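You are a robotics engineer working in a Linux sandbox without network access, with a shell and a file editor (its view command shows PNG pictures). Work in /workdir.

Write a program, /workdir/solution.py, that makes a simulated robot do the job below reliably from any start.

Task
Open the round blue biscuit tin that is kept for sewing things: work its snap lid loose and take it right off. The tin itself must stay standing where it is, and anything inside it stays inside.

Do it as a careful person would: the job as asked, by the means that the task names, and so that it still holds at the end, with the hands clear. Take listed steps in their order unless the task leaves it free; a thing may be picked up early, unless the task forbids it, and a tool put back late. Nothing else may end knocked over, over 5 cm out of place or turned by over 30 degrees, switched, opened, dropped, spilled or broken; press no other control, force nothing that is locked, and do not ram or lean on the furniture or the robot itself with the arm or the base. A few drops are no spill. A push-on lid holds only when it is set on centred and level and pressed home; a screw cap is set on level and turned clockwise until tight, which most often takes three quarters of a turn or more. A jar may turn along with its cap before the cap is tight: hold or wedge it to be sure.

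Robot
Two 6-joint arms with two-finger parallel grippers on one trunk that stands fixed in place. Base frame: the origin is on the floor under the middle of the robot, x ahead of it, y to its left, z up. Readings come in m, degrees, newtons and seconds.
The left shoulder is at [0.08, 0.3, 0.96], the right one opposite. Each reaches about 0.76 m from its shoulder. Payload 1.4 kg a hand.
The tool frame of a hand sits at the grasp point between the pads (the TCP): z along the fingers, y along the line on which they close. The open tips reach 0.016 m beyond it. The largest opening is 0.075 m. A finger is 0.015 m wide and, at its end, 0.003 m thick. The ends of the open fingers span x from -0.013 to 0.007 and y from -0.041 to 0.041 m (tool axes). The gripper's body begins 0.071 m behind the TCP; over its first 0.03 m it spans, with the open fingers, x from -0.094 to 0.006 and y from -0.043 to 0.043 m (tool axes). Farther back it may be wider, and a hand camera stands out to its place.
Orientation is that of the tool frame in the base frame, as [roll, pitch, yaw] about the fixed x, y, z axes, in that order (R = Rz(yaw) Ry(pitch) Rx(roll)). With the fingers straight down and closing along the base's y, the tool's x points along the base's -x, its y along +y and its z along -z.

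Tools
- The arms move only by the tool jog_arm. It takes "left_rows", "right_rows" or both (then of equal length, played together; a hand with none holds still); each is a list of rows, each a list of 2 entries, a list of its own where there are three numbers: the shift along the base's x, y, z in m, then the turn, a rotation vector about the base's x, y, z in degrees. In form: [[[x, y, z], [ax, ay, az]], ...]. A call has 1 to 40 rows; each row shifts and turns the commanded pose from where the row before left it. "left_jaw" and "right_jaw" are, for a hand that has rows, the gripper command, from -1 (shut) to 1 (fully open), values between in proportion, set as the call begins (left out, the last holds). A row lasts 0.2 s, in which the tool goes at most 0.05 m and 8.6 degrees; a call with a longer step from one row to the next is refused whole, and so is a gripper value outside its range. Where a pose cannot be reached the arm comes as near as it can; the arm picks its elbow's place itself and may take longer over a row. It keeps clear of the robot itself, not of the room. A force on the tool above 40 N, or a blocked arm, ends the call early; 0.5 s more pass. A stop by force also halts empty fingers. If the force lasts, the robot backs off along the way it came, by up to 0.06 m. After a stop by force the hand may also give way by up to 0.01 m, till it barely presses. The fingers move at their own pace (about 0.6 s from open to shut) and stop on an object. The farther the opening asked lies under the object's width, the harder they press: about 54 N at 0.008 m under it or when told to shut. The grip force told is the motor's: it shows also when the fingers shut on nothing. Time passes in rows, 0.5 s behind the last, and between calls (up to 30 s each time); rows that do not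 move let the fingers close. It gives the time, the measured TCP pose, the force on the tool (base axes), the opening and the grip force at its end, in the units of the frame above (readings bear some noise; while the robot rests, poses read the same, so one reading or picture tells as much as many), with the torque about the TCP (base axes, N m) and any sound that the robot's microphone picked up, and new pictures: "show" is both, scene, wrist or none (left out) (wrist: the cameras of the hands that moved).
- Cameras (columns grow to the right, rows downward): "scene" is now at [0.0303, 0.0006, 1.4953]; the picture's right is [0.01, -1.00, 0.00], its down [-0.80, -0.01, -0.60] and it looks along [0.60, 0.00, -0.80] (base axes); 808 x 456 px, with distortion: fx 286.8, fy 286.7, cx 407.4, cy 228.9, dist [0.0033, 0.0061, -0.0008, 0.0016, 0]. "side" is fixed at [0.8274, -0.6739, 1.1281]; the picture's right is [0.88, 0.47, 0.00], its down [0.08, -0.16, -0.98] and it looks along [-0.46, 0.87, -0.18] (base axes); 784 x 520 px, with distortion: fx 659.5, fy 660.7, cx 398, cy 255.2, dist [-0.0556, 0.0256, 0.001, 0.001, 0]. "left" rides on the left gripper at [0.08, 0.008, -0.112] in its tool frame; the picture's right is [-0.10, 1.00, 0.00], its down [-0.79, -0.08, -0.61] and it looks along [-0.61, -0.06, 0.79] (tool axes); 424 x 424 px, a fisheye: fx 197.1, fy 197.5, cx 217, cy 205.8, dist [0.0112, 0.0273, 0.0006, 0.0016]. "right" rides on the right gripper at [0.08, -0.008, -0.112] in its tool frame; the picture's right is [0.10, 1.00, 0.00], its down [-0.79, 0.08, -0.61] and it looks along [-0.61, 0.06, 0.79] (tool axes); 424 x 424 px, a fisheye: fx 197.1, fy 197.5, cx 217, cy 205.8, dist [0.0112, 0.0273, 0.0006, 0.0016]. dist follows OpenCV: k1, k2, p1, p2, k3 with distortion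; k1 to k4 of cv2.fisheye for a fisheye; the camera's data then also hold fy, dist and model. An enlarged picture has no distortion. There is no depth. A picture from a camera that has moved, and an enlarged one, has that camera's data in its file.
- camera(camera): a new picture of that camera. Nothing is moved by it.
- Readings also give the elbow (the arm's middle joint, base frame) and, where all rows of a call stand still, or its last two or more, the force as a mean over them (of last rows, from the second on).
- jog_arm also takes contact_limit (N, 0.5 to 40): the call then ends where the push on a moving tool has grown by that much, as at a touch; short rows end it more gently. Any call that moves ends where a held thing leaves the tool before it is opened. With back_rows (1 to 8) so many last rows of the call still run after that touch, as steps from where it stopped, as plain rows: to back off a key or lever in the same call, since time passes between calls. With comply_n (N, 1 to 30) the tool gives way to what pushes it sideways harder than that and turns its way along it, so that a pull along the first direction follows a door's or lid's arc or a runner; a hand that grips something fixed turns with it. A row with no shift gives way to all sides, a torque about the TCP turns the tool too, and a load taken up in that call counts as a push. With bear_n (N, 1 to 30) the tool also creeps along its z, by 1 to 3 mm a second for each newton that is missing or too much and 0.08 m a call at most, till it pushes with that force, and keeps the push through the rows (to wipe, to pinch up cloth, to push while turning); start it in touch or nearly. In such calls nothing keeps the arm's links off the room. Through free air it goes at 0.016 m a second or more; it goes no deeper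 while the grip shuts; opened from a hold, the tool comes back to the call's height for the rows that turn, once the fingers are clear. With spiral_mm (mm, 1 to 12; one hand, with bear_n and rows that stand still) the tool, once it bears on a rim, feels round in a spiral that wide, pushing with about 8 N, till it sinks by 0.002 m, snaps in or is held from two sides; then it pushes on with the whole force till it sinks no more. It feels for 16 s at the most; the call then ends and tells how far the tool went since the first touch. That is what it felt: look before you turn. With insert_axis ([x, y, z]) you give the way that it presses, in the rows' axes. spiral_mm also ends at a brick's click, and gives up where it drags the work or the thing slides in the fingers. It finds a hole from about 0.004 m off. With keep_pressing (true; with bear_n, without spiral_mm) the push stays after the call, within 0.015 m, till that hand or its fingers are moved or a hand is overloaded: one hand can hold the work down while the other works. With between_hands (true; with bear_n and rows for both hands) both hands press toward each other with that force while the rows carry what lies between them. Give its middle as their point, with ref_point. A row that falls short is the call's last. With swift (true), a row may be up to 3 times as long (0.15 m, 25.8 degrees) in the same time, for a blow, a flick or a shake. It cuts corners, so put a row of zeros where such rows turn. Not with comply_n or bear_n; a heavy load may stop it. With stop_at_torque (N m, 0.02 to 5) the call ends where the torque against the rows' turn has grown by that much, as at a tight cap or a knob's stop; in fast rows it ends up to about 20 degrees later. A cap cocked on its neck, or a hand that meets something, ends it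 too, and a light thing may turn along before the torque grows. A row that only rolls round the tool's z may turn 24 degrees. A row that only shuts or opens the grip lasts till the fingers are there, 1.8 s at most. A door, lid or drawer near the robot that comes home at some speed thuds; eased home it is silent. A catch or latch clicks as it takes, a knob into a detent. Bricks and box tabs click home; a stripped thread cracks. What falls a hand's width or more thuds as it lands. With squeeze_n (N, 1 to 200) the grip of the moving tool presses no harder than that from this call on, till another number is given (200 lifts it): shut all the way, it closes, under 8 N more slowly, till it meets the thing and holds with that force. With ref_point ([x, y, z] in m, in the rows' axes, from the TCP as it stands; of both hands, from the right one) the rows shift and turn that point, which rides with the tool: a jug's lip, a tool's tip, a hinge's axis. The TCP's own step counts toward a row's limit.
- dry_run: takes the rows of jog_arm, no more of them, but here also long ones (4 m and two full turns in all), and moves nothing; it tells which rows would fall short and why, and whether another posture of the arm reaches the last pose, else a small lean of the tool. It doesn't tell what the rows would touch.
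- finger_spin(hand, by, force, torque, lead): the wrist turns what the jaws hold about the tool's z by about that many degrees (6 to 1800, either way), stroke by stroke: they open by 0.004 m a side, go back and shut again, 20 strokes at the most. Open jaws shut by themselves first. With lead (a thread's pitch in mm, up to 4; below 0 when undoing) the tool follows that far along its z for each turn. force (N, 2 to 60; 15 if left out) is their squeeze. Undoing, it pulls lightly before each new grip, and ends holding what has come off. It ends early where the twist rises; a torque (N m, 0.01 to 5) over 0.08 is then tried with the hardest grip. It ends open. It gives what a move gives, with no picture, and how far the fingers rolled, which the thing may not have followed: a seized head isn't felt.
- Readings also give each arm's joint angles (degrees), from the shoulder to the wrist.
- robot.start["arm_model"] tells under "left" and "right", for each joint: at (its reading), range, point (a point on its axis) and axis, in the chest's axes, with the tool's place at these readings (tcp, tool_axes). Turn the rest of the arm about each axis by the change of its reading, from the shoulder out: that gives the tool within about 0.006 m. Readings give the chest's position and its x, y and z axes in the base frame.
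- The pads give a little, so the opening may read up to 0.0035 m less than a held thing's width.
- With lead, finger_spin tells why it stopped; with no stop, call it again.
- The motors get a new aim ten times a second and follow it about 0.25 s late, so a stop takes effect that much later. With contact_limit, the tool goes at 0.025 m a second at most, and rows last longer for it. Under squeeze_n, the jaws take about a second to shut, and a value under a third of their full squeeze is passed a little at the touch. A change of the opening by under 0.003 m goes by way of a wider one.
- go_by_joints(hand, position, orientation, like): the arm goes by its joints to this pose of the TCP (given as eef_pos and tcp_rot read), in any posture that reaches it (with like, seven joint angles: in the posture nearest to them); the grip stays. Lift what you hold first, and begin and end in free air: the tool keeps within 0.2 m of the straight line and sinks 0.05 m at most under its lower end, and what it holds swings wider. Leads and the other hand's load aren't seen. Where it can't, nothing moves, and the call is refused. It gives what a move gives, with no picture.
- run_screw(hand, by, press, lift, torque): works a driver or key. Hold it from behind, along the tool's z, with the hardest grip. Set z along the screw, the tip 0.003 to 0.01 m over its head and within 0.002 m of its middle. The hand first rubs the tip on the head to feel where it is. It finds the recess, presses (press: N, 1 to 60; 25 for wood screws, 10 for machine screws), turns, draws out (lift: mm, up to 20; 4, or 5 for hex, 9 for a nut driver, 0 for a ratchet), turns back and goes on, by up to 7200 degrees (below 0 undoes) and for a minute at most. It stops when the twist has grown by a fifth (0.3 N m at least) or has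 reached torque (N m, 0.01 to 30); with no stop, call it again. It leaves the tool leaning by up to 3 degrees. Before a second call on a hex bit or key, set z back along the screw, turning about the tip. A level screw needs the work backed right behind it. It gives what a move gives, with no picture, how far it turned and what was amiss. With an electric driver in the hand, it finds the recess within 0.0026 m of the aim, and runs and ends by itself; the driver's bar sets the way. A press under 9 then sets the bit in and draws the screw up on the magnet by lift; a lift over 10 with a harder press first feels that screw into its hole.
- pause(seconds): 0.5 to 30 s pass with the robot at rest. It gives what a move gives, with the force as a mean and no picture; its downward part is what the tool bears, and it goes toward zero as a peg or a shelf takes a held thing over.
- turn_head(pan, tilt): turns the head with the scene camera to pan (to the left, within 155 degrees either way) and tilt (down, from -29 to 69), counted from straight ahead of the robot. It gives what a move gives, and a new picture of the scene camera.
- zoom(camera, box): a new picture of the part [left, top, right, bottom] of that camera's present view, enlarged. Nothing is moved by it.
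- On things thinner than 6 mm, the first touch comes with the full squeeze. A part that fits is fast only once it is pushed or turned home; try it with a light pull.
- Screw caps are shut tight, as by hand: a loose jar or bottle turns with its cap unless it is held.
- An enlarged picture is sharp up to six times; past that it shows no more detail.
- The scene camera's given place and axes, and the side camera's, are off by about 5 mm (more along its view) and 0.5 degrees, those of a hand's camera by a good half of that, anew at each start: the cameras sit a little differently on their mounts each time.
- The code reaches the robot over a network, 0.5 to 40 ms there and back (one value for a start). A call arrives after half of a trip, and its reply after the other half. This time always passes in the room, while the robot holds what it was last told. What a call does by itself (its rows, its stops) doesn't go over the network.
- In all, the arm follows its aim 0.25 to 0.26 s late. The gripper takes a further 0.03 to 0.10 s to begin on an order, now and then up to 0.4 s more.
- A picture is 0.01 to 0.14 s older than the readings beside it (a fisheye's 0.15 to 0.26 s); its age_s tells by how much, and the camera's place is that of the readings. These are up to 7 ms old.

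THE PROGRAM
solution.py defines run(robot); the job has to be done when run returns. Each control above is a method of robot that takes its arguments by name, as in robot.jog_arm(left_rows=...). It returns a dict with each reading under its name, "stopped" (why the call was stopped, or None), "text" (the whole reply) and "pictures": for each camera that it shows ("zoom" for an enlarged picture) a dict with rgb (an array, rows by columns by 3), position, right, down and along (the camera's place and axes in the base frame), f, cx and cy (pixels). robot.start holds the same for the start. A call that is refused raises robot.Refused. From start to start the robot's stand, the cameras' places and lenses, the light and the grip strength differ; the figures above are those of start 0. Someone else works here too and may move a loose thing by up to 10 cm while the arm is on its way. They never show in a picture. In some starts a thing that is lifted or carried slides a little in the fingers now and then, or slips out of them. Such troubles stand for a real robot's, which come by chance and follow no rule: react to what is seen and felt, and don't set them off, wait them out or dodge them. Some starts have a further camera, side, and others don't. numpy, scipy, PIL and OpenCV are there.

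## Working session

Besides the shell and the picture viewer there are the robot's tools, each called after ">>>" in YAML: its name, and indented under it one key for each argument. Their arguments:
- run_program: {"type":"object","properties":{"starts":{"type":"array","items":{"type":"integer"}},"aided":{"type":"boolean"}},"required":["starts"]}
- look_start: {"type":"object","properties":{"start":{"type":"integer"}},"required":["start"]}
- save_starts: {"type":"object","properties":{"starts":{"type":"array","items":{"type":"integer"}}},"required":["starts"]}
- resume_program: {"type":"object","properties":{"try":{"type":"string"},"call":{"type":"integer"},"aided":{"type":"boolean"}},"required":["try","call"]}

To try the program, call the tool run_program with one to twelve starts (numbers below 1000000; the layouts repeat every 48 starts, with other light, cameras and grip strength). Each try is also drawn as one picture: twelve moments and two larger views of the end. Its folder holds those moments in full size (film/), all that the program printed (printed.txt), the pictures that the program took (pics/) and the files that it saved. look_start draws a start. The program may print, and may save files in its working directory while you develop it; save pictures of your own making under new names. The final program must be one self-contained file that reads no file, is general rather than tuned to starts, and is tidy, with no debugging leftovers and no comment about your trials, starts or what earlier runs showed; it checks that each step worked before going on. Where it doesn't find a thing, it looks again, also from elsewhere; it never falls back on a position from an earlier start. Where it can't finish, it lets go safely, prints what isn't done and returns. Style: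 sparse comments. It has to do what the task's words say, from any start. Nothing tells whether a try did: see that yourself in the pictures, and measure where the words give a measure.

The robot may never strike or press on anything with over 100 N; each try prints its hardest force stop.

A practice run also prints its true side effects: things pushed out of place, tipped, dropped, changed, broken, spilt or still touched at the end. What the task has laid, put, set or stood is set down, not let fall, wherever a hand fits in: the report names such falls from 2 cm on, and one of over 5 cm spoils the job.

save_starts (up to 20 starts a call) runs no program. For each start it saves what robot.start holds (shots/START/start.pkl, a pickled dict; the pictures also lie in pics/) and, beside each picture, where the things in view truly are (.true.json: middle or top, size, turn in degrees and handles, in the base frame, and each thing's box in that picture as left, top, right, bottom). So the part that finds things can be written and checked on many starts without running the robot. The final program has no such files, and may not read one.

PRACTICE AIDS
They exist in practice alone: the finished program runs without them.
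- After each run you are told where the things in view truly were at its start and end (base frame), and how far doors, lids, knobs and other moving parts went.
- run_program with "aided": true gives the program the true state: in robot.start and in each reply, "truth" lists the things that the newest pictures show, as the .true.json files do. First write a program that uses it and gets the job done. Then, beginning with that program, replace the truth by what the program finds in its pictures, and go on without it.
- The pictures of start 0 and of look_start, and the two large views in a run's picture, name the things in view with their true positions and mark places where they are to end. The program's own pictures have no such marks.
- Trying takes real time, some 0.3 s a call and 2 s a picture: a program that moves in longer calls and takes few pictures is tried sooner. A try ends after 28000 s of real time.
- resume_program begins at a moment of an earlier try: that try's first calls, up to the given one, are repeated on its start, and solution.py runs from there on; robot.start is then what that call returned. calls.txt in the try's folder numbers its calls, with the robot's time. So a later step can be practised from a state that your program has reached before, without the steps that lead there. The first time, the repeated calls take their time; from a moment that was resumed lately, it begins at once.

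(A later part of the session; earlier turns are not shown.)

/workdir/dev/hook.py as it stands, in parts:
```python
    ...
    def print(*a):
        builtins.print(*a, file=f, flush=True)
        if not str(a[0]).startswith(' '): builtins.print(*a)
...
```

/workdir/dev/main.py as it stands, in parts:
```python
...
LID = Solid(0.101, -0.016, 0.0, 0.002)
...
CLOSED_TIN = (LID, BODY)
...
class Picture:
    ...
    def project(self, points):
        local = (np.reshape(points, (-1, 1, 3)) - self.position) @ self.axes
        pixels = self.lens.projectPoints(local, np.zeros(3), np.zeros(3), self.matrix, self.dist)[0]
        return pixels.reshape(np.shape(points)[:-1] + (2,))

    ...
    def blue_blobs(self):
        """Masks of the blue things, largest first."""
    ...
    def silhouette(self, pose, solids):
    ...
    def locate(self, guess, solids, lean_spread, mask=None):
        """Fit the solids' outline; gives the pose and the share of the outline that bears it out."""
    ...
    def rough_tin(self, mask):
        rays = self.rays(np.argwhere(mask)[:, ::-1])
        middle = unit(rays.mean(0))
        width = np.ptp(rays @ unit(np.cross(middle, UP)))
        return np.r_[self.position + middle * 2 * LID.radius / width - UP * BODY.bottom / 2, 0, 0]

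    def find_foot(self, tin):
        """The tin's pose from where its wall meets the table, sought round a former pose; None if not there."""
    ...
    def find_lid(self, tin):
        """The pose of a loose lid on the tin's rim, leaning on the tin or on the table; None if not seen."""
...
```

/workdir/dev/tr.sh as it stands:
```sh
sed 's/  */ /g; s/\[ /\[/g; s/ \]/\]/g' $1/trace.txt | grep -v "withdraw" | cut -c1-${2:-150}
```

>>> run_program:
  starts: [19,20,21,22,23,24]
  aided: true

```text
start 19: the program ran to its end; ended at 94 s after 89 calls; force stops 0; side effects: none; picture: runs/015_start19/film.png
truly, at the start (base frame, m): biscuit tin middle [0.679, 0.0, 0.842], turned -45.0 degrees; clothes brush middle [0.414, 0.209, 0.816], turned -33.0 degrees; curved ruler middle [0.743, 0.497, 0.801], turned -52.0 degrees; lid middle [0.679, 0.0, 0.888], turned -45.0 degrees
truly, at the end (base frame, m): biscuit tin middle [0.673, 0.003, 0.842], turned -45.0 degrees; clothes brush middle [0.414, 0.209, 0.816], turned -33.0 degrees; lid middle [0.679, 0.237, 0.817], turned -24.0 degrees; pattern weight middle [0.684, -0.036, 0.823], turned -45.0 degrees; pattern weight middle [0.634, 0.013, 0.823], turned -45.0 degrees; curved ruler middle [0.743, 0.497, 0.801], turned -52.0 degrees; pattern weight middle [0.701, 0.032, 0.823], turned -45.0 degrees
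Looking again: the lid slipped out of the fingers.
Done: the lid is off and lies beside the tin.

start 20: the program ran to its end; ended at 239 s after 206 calls; force stops 0; side effects: none; picture: runs/015_start20/film.png
truly, at the start (base frame, m): biscuit tin middle [0.608, 0.0, 0.842], turned -45.0 degrees; clothes brush middle [0.343, 0.209, 0.816], turned -33.0 degrees; curved ruler middle [0.672, 0.497, 0.801], turned -52.0 degrees; lid middle [0.608, 0.0, 0.888], turned -45.0 degrees
truly, at the end (base frame, m): biscuit tin middle [0.603, 0.002, 0.842], turned -45.0 degrees; clothes brush middle [0.343, 0.209, 0.816], turned -33.0 degrees; lid middle [0.609, 0.236, 0.817], turned -35.0 degrees; pattern weight middle [0.614, -0.037, 0.823], turned -45.0 degrees; pattern weight middle [0.564, 0.012, 0.823], turned -45.0 degrees; curved ruler middle [0.672, 0.497, 0.801], turned -52.0 degrees; pattern weight middle [0.631, 0.03, 0.823], turned -45.0 degrees
Looking again: the lid slipped out of the fingers.
Looking again: the fingers missed the knob.
Looking again: the fingers didn't get down beside the knob.
Looking again: the fingers missed the knob.
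Done: the lid is off and lies beside the tin.

start 21: the program ran to its end; ended at 95 s after 88 calls; force stops 0; side effects: none; picture: runs/015_start21/film.png
truly, at the start (base frame, m): biscuit tin middle [0.679, -0.071, 0.842], turned -45.0 degrees; clothes brush middle [0.414, 0.138, 0.816], turned -33.0 degrees; curved ruler middle [0.743, 0.426, 0.801], turned -52.0 degrees; lid middle [0.679, -0.071, 0.888], turned -45.0 degrees
truly, at the end (base frame, m): biscuit tin middle [0.674, -0.069, 0.842], turned -45.0 degrees; clothes brush middle [0.414, 0.138, 0.816], turned -33.0 degrees; pattern weight middle [0.636, -0.058, 0.823], turned -45.0 degrees; lid middle [0.657, 0.164, 0.817], turned -61.0 degrees; pattern weight middle [0.685, -0.107, 0.823], turned -45.0 degrees; curved ruler middle [0.743, 0.426, 0.801], turned -52.0 degrees; pattern weight middle [0.703, -0.04, 0.823], turned -45.0 degrees
Looking again: the lid slipped out of the fingers.
Done: the lid is off and lies beside the tin.

start 22: the program ran to its end; ended at 137 s after 129 calls; force stops 0; side effects: none; picture: runs/015_start22/film.png
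truly, at the start (base frame, m): biscuit tin middle [0.643, -0.035, 0.842], turned -45.0 degrees; clothes brush middle [0.378, 0.173, 0.816], turned -33.0 degrees; curved ruler middle [0.708, 0.461, 0.801], turned -52.0 degrees; lid middle [0.643, -0.035, 0.888], turned -45.0 degrees
truly, at the end (base frame, m): biscuit tin middle [0.638, -0.032, 0.842], turned -45.0 degrees; clothes brush middle [0.378, 0.173, 0.816], turned -33.0 degrees; lid middle [0.625, 0.218, 0.818], turned -62.0 degrees; pattern weight middle [0.649, -0.071, 0.823], turned -45.0 degrees; pattern weight middle [0.599, -0.022, 0.823], turned -45.0 degrees; curved ruler middle [0.708, 0.461, 0.801], turned -52.0 degrees; pattern weight middle [0.666, -0.004, 0.823], turned -45.0 degrees
Looking again: the lid slipped out of the fingers.
Looking again: the lid slipped out of the fingers.
Done: the lid is off and lies beside the tin.

start 23: the program ran to its end; ended at 180 s after 159 calls; force stops 0; side effects: none; picture: runs/015_start23/film.png
truly, at the start (base frame, m): biscuit tin middle [0.714, 0.035, 0.842], turned -45.0 degrees; clothes brush middle [0.449, 0.244, 0.816], turned -33.0 degrees; lid middle [0.714, 0.035, 0.888], turned -45.0 degrees; curved ruler middle [0.778, 0.532, 0.801], turned -52.0 degrees
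truly, at the end (base frame, m): biscuit tin middle [0.71, 0.037, 0.842], turned -45.0 degrees; clothes brush middle [0.449, 0.244, 0.816], turned -33.0 degrees; lid middle [0.723, 0.272, 0.817], turned -52.0 degrees; pattern weight middle [0.671, 0.047, 0.823], turned -45.0 degrees; pattern weight middle [0.72, -0.002, 0.823], turned -45.0 degrees
Looking again: the lid slipped out of the fingers.
Looking again: the hand camera doesn't make out the lid.
Looking again: the fingers missed the knob.
Done: the lid is off and lies beside the tin.

start 24: the program ran to its end; ended at 101 s after 94 calls; force stops 0; side effects: none; picture: runs/015_start24/film.png
truly, at the start (base frame, m): biscuit tin middle [0.679, 0.0, 0.842], turned -45.0 degrees; clothes brush middle [0.414, 0.209, 0.816], turned -33.0 degrees; curved ruler middle [0.743, 0.497, 0.801], turned -52.0 degrees; lid middle [0.679, 0.0, 0.888], turned -45.0 degrees
truly, at the end (base frame, m): biscuit tin middle [0.678, 0.0, 0.842], turned -45.0 degrees; clothes brush middle [0.414, 0.209, 0.816], turned -33.0 degrees; lid middle [0.664, 0.243, 0.817], turned -57.0 degrees; pattern weight middle [0.689, -0.039, 0.823], turned -45.0 degrees; pattern weight middle [0.639, 0.01, 0.823], turned -45.0 degrees; curved ruler middle [0.743, 0.497, 0.801], turned -52.0 degrees
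Looking again: the lid slipped out of the fingers.
Done: the lid is off and lies beside the tin.
```

```bash
cd /workdir; ls runs | tail -7; grep -v "^  *[0-9]" runs/015_start20/trace.txt | sed 's/  */ /g' | cut -c1-190; echo; grep -v "^  *[0-9]" runs/015_start23/trace.txt | sed 's/  */ /g' | cut -c1-190
```

```text
014_start46
015_start19
015_start20
015_start21
015_start22
015_start23
015_start24
 fit f=353 2 [0.6127 0.0053 0.8735] [ 0. -0.] sup 0.96 ('true', [0.608, 0.0, 0.888], 0, [0.608, 0.0, 0.842])
 fit f=1044 2 [0.6137 0.0045 0.8753] [ 0. -0.] sup 0.91 ('true', [0.608, 0.0, 0.888], 0, [0.608, 0.0, 0.842])
 plan left [0.6337 0.2345 0.7883] 57.0
 fit f=197 2 [ 0.6104 -0.0053 0.8912] [-0.2 -1.4] sup 0.84 ('true', [0.608, 0.0, 0.888], 0, [0.608, 0.0, 0.842])
 foot [0. 0.]
 fit f=197 2 [ 0.6096 -0.0038 0.8932] [-0.1 -1.3] sup 0.76 ('true', [0.608, 0.0, 0.888], 0, [0.608, 0.0, 0.842])
 grip [0.6014 0.0002 0.907 ]
 foot [-0.002 0.001]
Looking again: the lid slipped out of the fingers.
 foot [-0.002 0.001]
 loose lid (array([0.6217, 0.0395, 0.8833]), array([0., 0.])) tin [0.6117 0.0055 0.8753] ([0.615, 0.034, 0.898], 9)
 plan left [0.5967 0.2405 0.7883] 57.0
 fit f=197 2 [0.6039 0.037 0.9143] [-1.3 -7. ] sup 0.51 ('true', [0.615, 0.034, 0.898], 9, [0.606, 0.001, 0.842])
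 foot [0. 0.]
 fit f=197 2 [0.6045 0.0382 0.9133] [-2.7 -7. ] sup 0.41 ('true', [0.615, 0.034, 0.898], 9, [0.606, 0.001, 0.842])
 grip [0.5926 0.0434 0.9216]
Looking again: the fingers missed the knob.
 foot [0. 0.]
 loose lid (array([0.6297, 0.0275, 0.8833]), array([0., 0.])) tin [0.6117 0.0055 0.8753] ([0.622, 0.022, 0.898], 8)
 plan left [0.5967 0.2405 0.7883] 57.0
 fit f=197 2 [0.6245 0.0298 0.9034] [-7.4 5.9] sup 0.62 ('true', [0.622, 0.022, 0.898], 8, [0.606, 0.001, 0.842])
 foot [0. 0.]
 fit f=197 2 [0.6265 0.0355 0.9023] [-7.6 5.9] sup 0.37 ('true', [0.622, 0.022, 0.898], 8, [0.606, 0.001, 0.842])
 grip [0.6267 0.0486 0.9161]
Looking again: the fingers didn't get down beside the knob.
 foot [0. 0.]
 loose lid (array([0.6217, 0.0275, 0.8833]), array([0., 0.])) tin [0.6117 0.0055 0.8753] ([0.615, 0.022, 0.898], 8)
 plan left [0.5967 0.2405 0.7883] 57.0
 fit f=197 2 [0.6152 0.0296 0.9052] [-7.5 4.9] sup 0.66 ('true', [0.615, 0.022, 0.898], 8, [0.606, 0.001, 0.842])
 foot [-0.001 0. ]
 fit f=197 2 [0.6208 0.0345 0.9043] [-7.2 5.2] sup 0.37 ('true', [0.615, 0.022, 0.898], 8, [0.606, 0.001, 0.842])
 grip [0.6197 0.0465 0.9183]
Looking again: the fingers missed the knob.
 foot [0. 0.]
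 loose lid (array([0.6057, 0.0035, 0.8833]), array([0., 0.])) tin [0.6117 0.0055 0.8753] ([0.606, 0.001, 0.889], 0)
 plan left [0.5967 0.2405 0.7883] 57.0
 fit f=197 2 [ 0.6053 -0.0072 0.8962] [0.9 0.4] sup 0.84 ('true', [0.606, 0.001, 0.889], 0, [0.606, 0.001, 0.842])
 foot [0. 0.]
 fit f=197 2 [ 0.6038 -0.0047 0.896 ] [ 0.7 -0.3] sup 0.57 ('true', [0.606, 0.001, 0.889], 0, [0.606, 0.001, 0.842])
 grip [ 0.5965 -0.0015 0.9106]
 foot [-0.003 0.001]
 foot [-0.003 0.001]
 loose lid (array([0.6147, 0.2425, 0.8043]), array([0., 0.])) tin [0.6087 0.0065 0.8753] ([0.609, 0.236, 0.817], 0)
Done: the lid is off and lies beside the tin.

 fit f=329 2 [0.7214 0.0348 0.879 ] [ 0. -0.] sup 0.96 ('true', [0.714, 0.035, 0.888], 0, [0.714, 0.035, 0.842])
 fit f=1134 2 [0.7198 0.035 0.8817] [ 0. -0.] sup 0.94 ('true', [0.714, 0.035, 0.888], 0, [0.714, 0.035, 0.842])
 plan left [0.7148 0.27 0.7947] 66.0
 fit f=197 2 [0.7193 0.0348 0.8802] [2.2 0.4] sup 0.65 ('true', [0.714, 0.035, 0.888], 0, [0.714, 0.035, 0.842])
 foot [0. 0.]
 fit f=197 2 [0.7183 0.0323 0.8839] [2.1 0.1] sup 0.57 ('true', [0.714, 0.035, 0.888], 0, [0.714, 0.035, 0.842])
 grip [0.711 0.0323 0.8972]
 foot [-0.005 0.001]
Looking again: the lid slipped out of the fingers.
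 foot [-0.004 0.001]
 loose lid (array([0.7055, 0.1834, 0.8703]), array([-34., -7.])) tin [0.7158 0.036 0.8817] ([0.71, 0.19, 0.862], 28)
 plan left [0.7158 0.271 0.7947] 57.0
 fit f=197 2 [0.6885 0.1996 0.8905] [-29.8 -6.8] sup 0.47 ('true', [0.71, 0.19, 0.862], 28, [0.71, 0.037, 0.842])
 foot [-0.001 0. ]
 fit f=197 2 [0.7113 0.1954 0.8666] [-30.4 -7. ] sup 0.23 ('true', [0.71, 0.19, 0.862], 28, [0.71, 0.037, 0.842])
 fit f=197 2 [0.7002 0.1937 0.8757] [-30.4 -6.7] sup 0.35 ('true', [0.71, 0.19, 0.862], 28, [0.71, 0.037, 0.842])
Looking again: the hand camera doesn't make out the lid.
 foot [0. 0.]
 loose lid (array([0.7055, 0.1834, 0.8703]), array([-34., -7.])) tin [0.7158 0.036 0.8817] ([0.71, 0.19, 0.862], 28)
 plan left [0.7158 0.271 0.7947] 57.0
 fit f=197 2 [0.6936 0.1965 0.8843] [-30.5 -5.3] sup 0.52 ('true', [0.71, 0.19, 0.862], 28, [0.71, 0.037, 0.842])
 foot [-0.001 0. ]
 fit f=197 2 [0.714 0.195 0.8626] [-30.3 -5.5] sup 0.24 ('true', [0.71, 0.19, 0.862], 28, [0.71, 0.037, 0.842])
 fit f=197 2 [0.7 0.1913 0.8749] [-31.1 -5. ] sup 0.36 ('true', [0.71, 0.19, 0.862], 28, [0.71, 0.037, 0.842])
 grip [0.6924 0.1984 0.8919]
Looking again: the fingers missed the knob.
 foot [0. 0.]
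 loose lid (array([0.7378, 0.1926, 0.8612]), array([-35., 0.])) tin [0.7158 0.036 0.8817] ([0.733, 0.197, 0.861], 27)
 plan left [0.7158 0.271 0.7947] 59.0
 fit f=197 2 [0.7356 0.1969 0.853 ] [-24.7 4.8] sup 0.51 ('true', [0.733, 0.197, 0.861], 27, [0.71, 0.037, 0.842])
 foot [-0.001 0. ]
 fit f=197 2 [0.7375 0.1963 0.8551] [-24.8 4.3] sup 0.52 ('true', [0.733, 0.197, 0.861], 27, [0.71, 0.037, 0.842])
 grip [0.7354 0.1927 0.8721]
 foot [-0.001 0. ]
 foot [0. 0.]
 loose lid (array([0.7298, 0.272 , 0.8107]), array([0., 0.])) tin [0.7158 0.036 0.8817] ([0.723, 0.272, 0.817], 0)
Done: the lid is off and lies beside the tin.
```

View /workdir/runs/015_start20/film.png

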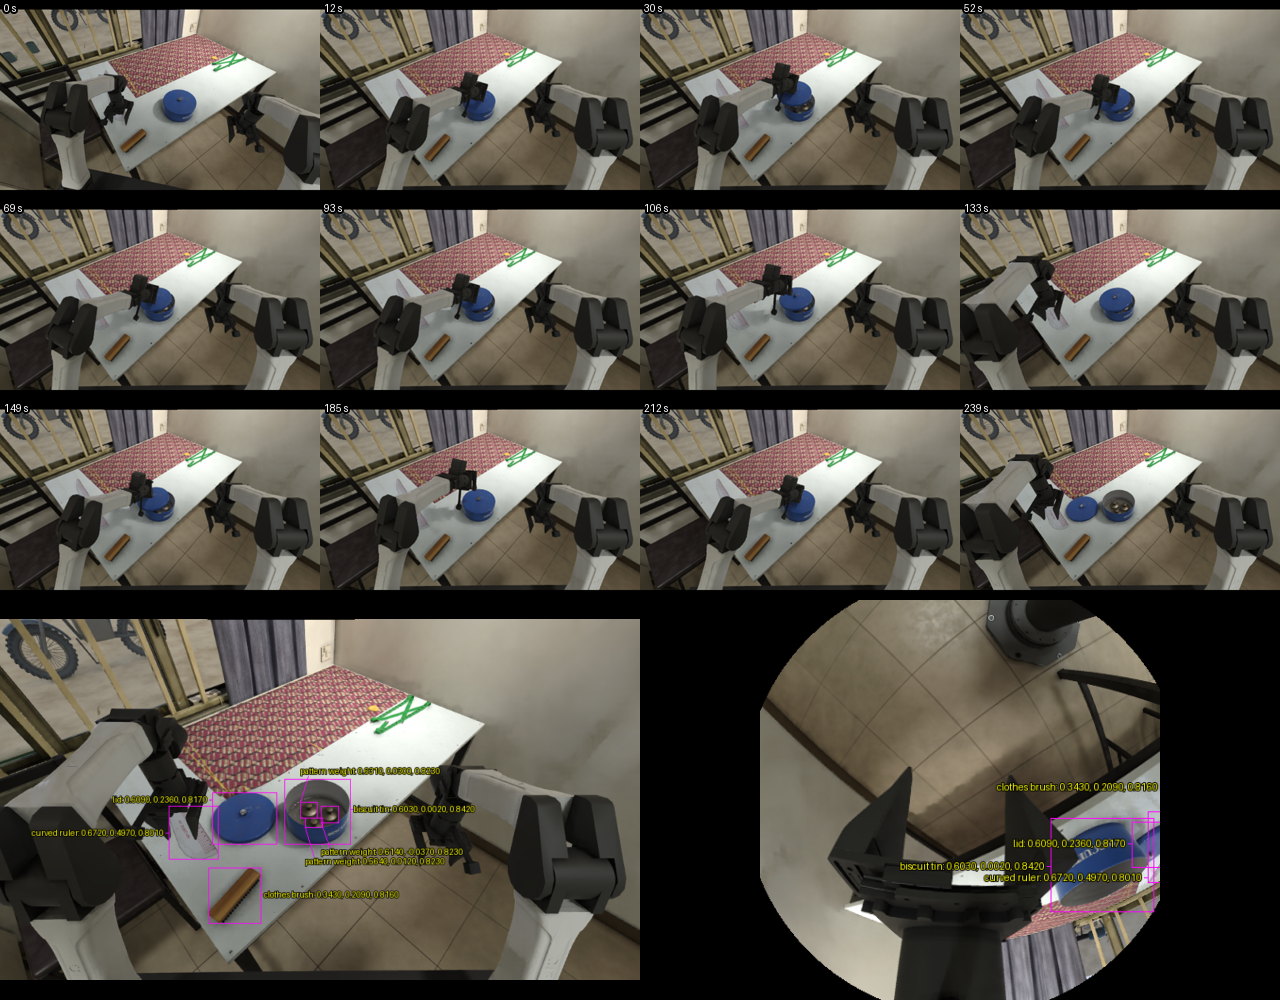

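```bash
cd /workdir && sh dev/tr.sh runs/015_start22 170 | sed -n '38,125p'
```

```text
 39.9 let_go l [-0.0014 0.0006 0.0151] -> [0.6289, 0.0724, 1.0035] p61.9 e73 F [-0.6, -0.8, -2.4] o 0.0563 
 41.0 let_go l [-0.0557 0.0223 0.0027] -> [0.5746, 0.0935, 1.0144] p62.2 e92 F [4.6, -1.6, 0.8] o 0.0563 
 44.2 let_go l [-0.1771 0.2053 -0.0082] -> [0.3974, 0.2992, 1.013] p1.3 e67 F [-2.6, 0.3, -0.9] o 0.0563 
 foot [-0.005 0.003]
 loose lid (array([0.6153, 0.1069, 0.8704]), array([-34., -8.])) tin [0.6353 -0.0251 0.8862] ([0.624, 0.105, 0.864], 30)
 plan left [0.6053 0.2099 0.7992] 57.0
 47.9 approach l [0.114 -0.1562 -0.0068] -> [0.5116, 0.1469, 1.0052] p56.6 e108 F [2.2, -0.5, 0.8] o 0.0563 
 fit f=197 2 [0.6215 0.1136 0.8809] [-31.2 -1.] sup 0.39 ('true', [0.624, 0.105, 0.864], 30, [0.638, -0.032, 0.842])
 50.8 approach l [0.0759 0.0074 -0.0642] -> [0.5824, 0.1529, 0.9413] p57.0 e102 F [-4.0, 0.1, 0.2] o 0.0563 
 foot [-0.001 0.]
 fit f=197 2 [0.6241 0.1131 0.874] [-30.5 -1.8] sup 0.36 ('true', [0.624, 0.105, 0.864], 30, [0.638, -0.032, 0.842])
 grip [0.6221 0.1211 0.893]
 53.0 grasp l [0.036 -0.0161 -0.0253] -> [0.6208, 0.1392, 0.9174] p57.1 e92 F [-3.8, 1.5, 1.6] o 0.0563 
 54.3 grasp l [-0.0008 -0.0091 -0.0113] -> [0.6224, 0.1301, 0.9126] p57.7 e92 F [0.6, 0.0, 2.6] o 0.0563 
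 55.6 grasp l [-0.0012 -0.005 -0.0138] -> [0.622, 0.1241, 0.899] p57.8 e93 F [0.3, 0.6, 1.7] o 0.0563 
 56.5 grasp l [0.0001 -0.003 -0.003] -> [0.6215, 0.1219, 0.8959] p57.8 e93 F [1.1, 0.0, 3.3] o 0.0563 
 57.5 grasp l [0.0006 -0.0008 -0.003] -> [0.6217, 0.1207, 0.8928] p57.7 e93 F [0.8, 1.2, 1.3] o 0.0563 
 58.4 grasp l [0.0004 0.0004 -0.003] -> [0.622, 0.1205, 0.8887] p57.6 e93 F [0.8, 1.0, 2.2] o 0.0563 
 59.3 grasp l [0.0001 0.0006 -0.003] -> [0.623, 0.1208, 0.8867] p57.7 e93 F [-1.6, -0.3, 1.9] o 0.0563 
 60.2 grasp l [-0.0009 0.0003 -0.003] -> [0.623, 0.1211, 0.8843] p57.8 e94 F [0.0, -0.1, 2.7] o 0.0563 
 61.1 grasp l [-0.0009 0. -0.003] -> [0.6222, 0.1211, 0.8815] p58.0 e94 F [-1.0, -0.6, 0.1] o 0.0563 
 62.1 grasp l [-0.0001 0. -0.003] -> [0.6235, 0.1207, 0.8813] p58.4 e94 F [-0.9, 0.2, 2.5] o 0.0563 
 63.0 grasp l [-0.0014 0.0004 -0.003] -> [0.6247, 0.1207, 0.8816] p59.2 e95 F [1.3, 0.6, 2.5] o 0.0563 
 64.9 grasp l [0. 0. 0.] -> [0.6285, 0.1199, 0.8865] p60.8 e95 F [0.9, 0.3, 2.9] o 0.0202 
 66.0 loosen l [0. 0. 0.006] -> [0.6283, 0.1197, 0.887] p60.8 e95 F [1.0, -0.5, -0.4] o 0.0202 
 66.9 loosen l [0.0002 0.0002 0.006] -> [0.6274, 0.1201, 0.8878] p60.4 e95 F [2.1, -0.5, -2.2] o 0.0202 
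 67.8 loosen l [0.0011 -0.0002 0.006] -> [0.6263, 0.1199, 0.8885] p59.6 e94 F [0.9, 0.0, -2.1] o 0.0202 
 68.7 loosen l [0.0022 0. 0.006] -> [0.6254, 0.1203, 0.8901] p58.6 e94 F [-1.7, 0.9, -1.9] o 0.0202 
 69.6 loosen l [0.0031 -0.0004 0.006] -> [0.6254, 0.1213, 0.892] p57.6 e92 F [-0.7, 0.1, -2.7] o 0.0202 
 70.5 loosen l [0.0031 -0.0014 0.006] -> [0.6245, 0.1211, 0.8939] p56.4 e91 F [-3.3, 0.9, -2.8] o 0.0202 
 71.5 loosen l [0.004 -0.0012 0.006] -> [0.6249, 0.121, 0.8982] p55.4 e89 F [-5.3, 2.1, -1.3] o 0.0202 
 72.6 lift l [0.0036 -0.0011 0.013] -> [0.6283, 0.1211, 0.9047] p55.5 e88 F [-4.3, 1.8, -1.9] o 0.0202 
 73.7 lift l [0.0002 -0.0012 0.013] -> [0.6286, 0.1204, 0.9089] p55.8 e87 F [2.0, 0.2, -3.7] o 0.0202 
 74.8 lift l [-0.0001 -0.0005 0.013] -> [0.6316, 0.1188, 0.9308] p58.4 e87 F [-2.4, 1.8, -2.8] o 0.0002 
Looking again: the lid slipped out of the fingers.
 76.5 let_go l [0. 0. 0.] -> [0.632, 0.1185, 0.9318] p58.6 e87 F [1.2, 0.4, -2.1] o 0.0562 
 78.3 let_go l [-0.0067 0.0021 0.07] -> [0.6285, 0.1197, 1.005] p59.1 e78 F [-0.8, 0.9, -3.0] o 0.0562 
 79.4 let_go l [-0.0572 0.0181 0.0012] -> [0.5716, 0.1355, 1.0124] p59.3 e96 F [6.0, -1.7, 1.6] o 0.0562 
 82.3 let_go l [-0.1741 0.1633 -0.0062] -> [0.3959, 0.297, 1.012] p1.2 e67 F [-2.4, -0.4, -0.7] o 0.0562 
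 foot [-0.001 0.]
 loose lid (array([0.6206, 0.1138, 0.8667]), array([-34., -8.])) tin [0.6343 -0.0251 0.8862] ([0.627, 0.111, 0.864], 29)
 plan left [0.6043 0.2099 0.7992] 57.0
 86.1 approach l [0.1203 -0.1485 -0.0058] -> [0.5177, 0.1505, 1.0041] p56.6 e107 F [3.3, -1.0, 2.1] o 0.0562 
 fit f=197 2 [0.6256 0.1197 0.8867] [-34.8 -7.] sup 0.44 ('true', [0.627, 0.111, 0.864], 29, [0.638, -0.032, 0.842])
 89.3 approach l [0.0576 0.014 -0.0748] -> [0.5704, 0.1626, 0.9314] p56.9 e108 F [-4.1, 0.4, 1.0] o 0.0562 
 foot [0. 0.]
 fit f=197 2 [0.6291 0.1137 0.8792] [-34.1 -7.2] sup 0.47 ('true', [0.627, 0.111, 0.864], 29, [0.638, -0.032, 0.842])
 grip [0.6202 0.1254 0.893]
 91.3 grasp l [0.0462 -0.0216 -0.0155] -> [0.6191, 0.1434, 0.9187] p57.5 e94 F [-5.2, 1.2, -2.0] o 0.0562 
 92.6 grasp l [-0.001 -0.0091 -0.0126] -> [0.6199, 0.1348, 0.9087] p57.2 e94 F [-2.2, 2.1, 1.1] o 0.0562 
 94.0 grasp l [-0.0006 -0.0055 -0.01] -> [0.6209, 0.1291, 0.9007] p57.5 e94 F [-0.5, 0.9, 2.6] o 0.0562 
 94.9 grasp l [-0.0007 -0.0037 -0.003] -> [0.6197, 0.1248, 0.8977] p57.8 e95 F [2.7, -0.7, 1.9] o 0.0562 
 95.8 grasp l [0.0005 0.0006 -0.003] -> [0.6199, 0.1243, 0.8952] p57.8 e95 F [-0.3, 0.8, 2.0] o 0.0562 
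 96.7 grasp l [0.0003 0.0011 -0.003] -> [0.6204, 0.1248, 0.8927] p57.8 e95 F [0.5, 0.1, 1.6] o 0.0562 
 97.6 grasp l [-0.0002 0.0006 -0.003] -> [0.6206, 0.1252, 0.8881] p57.7 e95 F [0.8, -0.8, 1.2] o 0.0562 
 98.6 grasp l [-0.0004 0.0002 -0.003] -> [0.6202, 0.1257, 0.8858] p57.8 e95 F [2.7, -0.8, 1.0] o 0.0562 
 99.5 grasp l [-0. -0.0003 -0.003] -> [0.6206, 0.125, 0.8845] p58.0 e96 F [-2.3, 0.7, 2.6] o 0.0562 
 100.4 grasp l [-0.0004 0.0004 -0.003] -> [0.6224, 0.1248, 0.8848] p58.7 e96 F [0.5, -0.2, 3.1] o 0.0562 
 101.3 grasp l [-0.0022 0.0006 -0.003] -> [0.6233, 0.1257, 0.8844] p59.3 e96 F [0.5, -0.1, 2.8] o 0.0562 
 103.4 grasp l [0. 0. 0.] -> [0.6241, 0.1239, 0.8868] p60.1 e96 F [2.0, 0.1, 1.9] o 0.0199 
 104.5 loosen l [0. 0. 0.006] -> [0.6244, 0.125, 0.8878] p60.1 e96 F [-1.0, 0.4, -1.4] o 0.0199 
 105.4 loosen l [-0.0003 -0.0011 0.006] -> [0.6231, 0.1226, 0.8881] p59.8 e96 F [2.4, -0.6, -1.6] o 0.0199 
 106.3 loosen l [0.001 0.0013 0.006] -> [0.6215, 0.1238, 0.8894] p59.0 e96 F [0.5, 0.7, -2.2] o 0.0196 
 107.2 loosen l [0.0026 0.0001 0.006] -> [0.6216, 0.1254, 0.8905] p58.1 e95 F [-4.0, 1.4, -1.7] o 0.0196 
 108.2 loosen l [0.0025 -0.0015 0.006] -> [0.6213, 0.1248, 0.8925] p57.2 e94 F [-0.6, -0.4, -2.8] o 0.0196 
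 109.1 loosen l [0.0028 -0.0009 0.006] -> [0.6205, 0.1244, 0.8941] p55.8 e92 F [-6.3, 1.8, -1.9] o 0.0196 
 110.0 loosen l [0.0036 -0.0005 0.006] -> [0.6222, 0.1247, 0.8995] p55.2 e91 F [-0.8, 0.1, -1.8] o 0.0196 
 111.1 lift l [0.0019 -0.0008 0.013] -> [0.6232, 0.1254, 0.9018] p54.9 e90 F [-6.1, 2.8, -2.7] o 0.0196 
 112.2 lift l [0.0009 -0.0015 0.013] -> [0.6248, 0.1244, 0.9129] p55.8 e89 F [5.0, -0.9, -2.1] o 0.0196 
 113.4 lift l [-0.0007 -0.0005 0.013] -> [0.6256, 0.1241, 0.9271] p56.9 e89 F [3.4, 0.0, -3.3] o 0.0196 
 114.5 lift l [-0.0015 -0.0002 0.013] -> [0.623, 0.1249, 0.9357] p56.7 e89 F [0.1, 0.2, -3.8] o 0.0196 
 115.6 lift l [0.0011 -0.001 0.013] -> [0.6249, 0.1233, 0.9505] p56.9 e86 F [-1.4, 1.0, -4.4] o 0.0196 
 foot [0. 0.]
 117.8 carry l [-0.0057 0.0294 0.0158] -> [0.6213, 0.1521, 0.9723] p57.5 e85 F [-1.2, 0.5, -2.9] o 0.0196 
 119.1 carry l [-0.0134 0.0679 -0.006] -> [0.6059, 0.2151, 0.968] p57.1 e94 F [3.1, -1.9, -0.6] o 0.0196 
 121.2 carry l [0.002 0.0049 -0.1127] -> [0.6087, 0.2206, 0.8705] p55.1 e102 F [-1.7, -0.6, -1.4] o 0.0196 
 122.9 carry l [0. 0. -0.0352] -> [0.6174, 0.2175, 0.8537] p57.6 e102 F [-0.6, 0.0, 3.3] o 0.0196 
 123.8 let_go l [0. 0. -0.003] -> [0.6183, 0.2169, 0.8531] p58.0 e103 F [-0.5, -0.5, 6.1] o 0.0202 
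 124.7 let_go l [0. 0. -0.003] -> [0.6196, 0.2164, 0.8515] p58.4 e103 F [-2.8, 1.0, 5.4] o 0.0202 
 125.6 let_go l [0. 0. -0.003] -> [0.6209, 0.2162, 0.8508] p58.8 e103 F [-1.3, 0.3, 3.9] o 0.0202 
 127.0 let_go l [0. 0. 0.] -> [0.62, 0.2173, 0.8431] p58.2 e103 F [0.4, -0.1, 1.8] o 0.0206 
 127.9 let_go l [0. 0. -0.003] -> [0.62, 0.217, 0.8427] p58.5 e103 F [-1.8, 0.3, 3.0] o 0.0206 
 128.8 let_go l [0. 0. -0.003] -> [0.6213, 0.2172, 0.8427] p59.0 e103 F [-1.2, -0.3, 4.0] o 0.0206 
 129.7 let_go l [0. 0. -0.003] -> [0.6231, 0.2173, 0.8425] p59.5 e103 F [-0.5, -0.4, 4.4] o 0.0206 
 131.1 let_go l [0. 0. 0.] -> [0.624, 0.2168, 0.8442] p59.8 e103 F [-0.3, -0.1, 1.3] o 0.0557 
 132.8 let_go l [-0.0069 0.001 0.07] -> [0.6024, 0.2223, 0.8794] p58.5 e107 F [-5.0, -0.1, -2.1] o 0.0557 
 134.5 let_go l [-0.0594 0.0085 0.1268] -> [0.5454, 0.2303, 1.0089] p58.5 e106 F [0.7, -0.6, -2.8] o 0.0557 
 137.2 let_go l [-0.1479 0.0685 -0.0027] -> [0.3953, 0.2978, 1.0138] p4.0 e71 F [-6.1, -0.4, -3.8] o 0.0557 
```

```bash
cd /workdir && cat > dev/t10.py <<'E'
import sys,pickle,glob,numpy as np
sys.path.insert(0,'dev')
from main import *
np.set_printoptions(precision=4,suppress=True,linewidth=200)
L=pickle.load(open('runs/015_start20/log.pkl','rb'))
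for e in L: print(e['tag'],e['tags'],e['cam'],e['P']['rgb'].shape,round(e['P']['f']))
print([t for t in L[8]['truth'] if t['name']=='lid'])
E
python3 dev/t10.py | head -30;python3 dev/t10.py | tail -1
```

```text
find_closed_tin ['find_closed_tin', 'survey'] scene (456, 808, 3) 354
turn_head ['turn_head', 'face', 'find_closed_tin', 'survey'] scene (456, 808, 3) 354
close_up ['close_up', 'find_closed_tin', 'survey'] zoom (455, 808, 3) 1044
see_from_hand ['see_from_hand', 'approach', 'move_lid'] left (424, 424, 3) 197
close_up ['close_up', 'tin_shift', 'approach', 'move_lid'] zoom (455, 808, 3) 1051
see_from_hand ['see_from_hand', 'approach', 'move_lid'] left (424, 424, 3) 197
_logged_grasp ['_logged_grasp', 'move_lid'] left (424, 424, 3) 197
_logged_grasp ['_logged_grasp', 'move_lid'] zoom (521, 784, 3) 3865
close_up ['close_up', 'tin_shift', 'lift', 'move_lid'] zoom (455, 808, 3) 1051
find_loose_lid ['find_loose_lid', 'survey'] scene (456, 808, 3) 354
close_up ['close_up', 'find_loose_lid', 'survey'] zoom (455, 808, 3) 829
close_up ['close_up', 'find_loose_lid', 'survey'] zoom (455, 808, 3) 553
see_from_hand ['see_from_hand', 'approach', 'move_lid'] left (424, 424, 3) 197
close_up ['close_up', 'tin_shift', 'approach', 'move_lid'] zoom (455, 808, 3) 1044
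see_from_hand ['see_from_hand', 'approach', 'move_lid'] left (424, 424, 3) 197
find_loose_lid ['find_loose_lid', 'survey'] scene (456, 808, 3) 354
close_up ['close_up', 'find_loose_lid', 'survey'] zoom (455, 808, 3) 829
close_up ['close_up', 'find_loose_lid', 'survey'] zoom (455, 808, 3) 553
see_from_hand ['see_from_hand', 'approach', 'move_lid'] left (424, 424, 3) 197
close_up ['close_up', 'tin_shift', 'approach', 'move_lid'] zoom (455, 808, 3) 1044
see_from_hand ['see_from_hand', 'approach', 'move_lid'] left (424, 424, 3) 197
find_loose_lid ['find_loose_lid', 'survey'] scene (456, 808, 3) 354
close_up ['close_up', 'find_loose_lid', 'survey'] zoom (455, 808, 3) 829
close_up ['close_up', 'find_loose_lid', 'survey'] zoom (455, 808, 3) 553
see_from_hand ['see_from_hand', 'approach', 'move_lid'] left (424, 424, 3) 197
close_up ['close_up', 'tin_shift', 'approach', 'move_lid'] zoom (455, 808, 3) 1044
see_from_hand ['see_from_hand', 'approach', 'move_lid'] left (424, 424, 3) 197
find_loose_lid ['find_loose_lid', 'survey'] scene (456, 808, 3) 354
close_up ['close_up', 'find_loose_lid', 'survey'] zoom (455, 808, 3) 829
close_up ['close_up', 'find_loose_lid', 'survey'] zoom (455, 808, 3) 553
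[{'name': 'lid', 'centre': [0.607, -0.001, 0.932], 'size': [0.202, 0.202, 0.034], 'yaw': -46.0, 'tilt': 1, 'foot_top_z': [0.913, 0.951], 'handles': [[0.607, -0.001, 0.944]]}]
```

```bash
cd /workdir && cat > dev/t10.py <<'E'
import sys,pickle,glob,numpy as np
sys.path.insert(0,'dev')
from main import *
from PIL import Image
np.set_printoptions(precision=4,suppress=True,linewidth=200)
tiles=[]
for d in sorted(glob.glob('runs/015_*')):
    L=pickle.load(open(d+'/log.pkl','rb'))
    z=Picture(L[2]['P']); m=z.blue_blobs()[0]; tin,_=z.locate(z.rough_tin(m),CLOSED_TIN,1e-4,m)
    off=tin[:3]-[t for t in L[0]['truth'] if t['name']=='lid'][0]['centre']
    for i,e in enumerate(L):
        if e['tag']=='find_loose_lid':
            tin=Picture(L[i+1]['P']).find_foot(tin); P=Picture(L[i+2]['P'])
            T=[t for t in L[i+2]['truth'] if t['name']=='lid'][0]
            lid=P.find_lid(tin)
            if T['centre'][2]<0.82: continue
            fit,s=P.locate(lid,[LID],0.2)
            print(d[5:],'true',T['centre'],T['tilt'],'| grid',lid[:3]-off-T['centre'],np.degrees(lid[3:]).round(),'| fit',fit[:3]-off-T['centre'],np.degrees(fit[3:]).round(),'%.2f'%s)
            im=P.rgb.copy(); k=3; im=cv2.resize(im,None,fx=k,fy=k,interpolation=cv2.INTER_CUBIC)
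            for p,c in ((lid,(255,255,0)),(fit,(255,0,0))):
                cs=cv2.findContours(cv2.resize(P.silhouette(p,[LID]),None,fx=k,fy=k,interpolation=cv2.INTER_NEAREST),0,1)[0]; cv2.drawContours(im,cs,-1,c,1)
            u,v=(P.project(lid[:3])*k).astype(int); tiles.append(im[max(v-300,0):v+380,u-350:u+350])
tiles=[cv2.resize(t,(350,340),interpolation=cv2.INTER_AREA) for t in tiles]
while len(tiles)%4: tiles.append(tiles[0]*0)
Image.fromarray(np.vstack([np.hstack(tiles[i:i+4]) for i in range(0,len(tiles),4)])).save('/tmp/m.png')
E
python3 dev/t10.py
```

```text
015_start19 true [0.68, 0.0, 0.894] 4 | grid [-0.001 -0.001  0.002] [0. 0.] | fit [-0.0246  0.0017  0.0084] [-0. -4.] 0.60
015_start20 true [0.615, 0.034, 0.898] 9 | grid [ 0.001  0.001 -0.002] [0. 0.] | fit [ 0.0033 -0.0015 -0.0019] [-8.  3.] 0.81
015_start20 true [0.622, 0.022, 0.898] 8 | grid [ 0.002  0.001 -0.002] [0. 0.] | fit [ 0.0028 -0.0015 -0.0015] [-6.  5.] 0.75
015_start20 true [0.615, 0.022, 0.898] 8 | grid [ 0.001  0.001 -0.002] [0. 0.] | fit [ 0.0025 -0.0014 -0.0013] [-6.  4.] 0.83
015_start20 true [0.606, 0.001, 0.889] 0 | grid [-0.006 -0.002  0.007] [0. 0.] | fit [-0.0122  0.0012  0.0036] [-2. -5.] 0.68
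015_start21 true [0.657, 0.083, 0.862] 28 | grid [-0.0083 -0.002   0.0132] [-34.  -9.] | fit [-0.0323 -0.0047  0.0501] [-33.  -8.] 0.54
015_start22 true [0.624, 0.105, 0.864] 30 | grid [-0.006  -0.0049  0.0082] [-34.  -8.] | fit [-0.0214 -0.      0.0243] [-28.  -0.] 0.82
015_start22 true [0.627, 0.111, 0.864] 29 | grid [-0.0038 -0.0041  0.0045] [-34.  -8.] | fit [-0.0172  0.      0.0189] [-28.   0.] 0.83
015_start23 true [0.71, 0.19, 0.862] 28 | grid [-0.0103 -0.0066  0.0145] [-34.  -7.] | fit [ 0.0044  0.0012 -0.0012] [-28.  -0.] 0.94
015_start23 true [0.71, 0.19, 0.862] 28 | grid [-0.0103 -0.0066  0.0145] [-34.  -7.] | fit [ 0.004   0.0011 -0.0009] [-28.  -0.] 0.94
015_start23 true [0.733, 0.197, 0.861] 27 | grid [-0.001  -0.0044  0.0064] [-35.   0.] | fit [ 0.0055  0.0008 -0.0024] [-27.   4.] 0.96
015_start24 true [0.667, 0.178, 0.86] 26 | grid [ 0.0021  0.0012 -0.0055] [-25.  -3.] | fit [ 0.0062  0.0024 -0.0088] [-26.  -3.] 0.86
```

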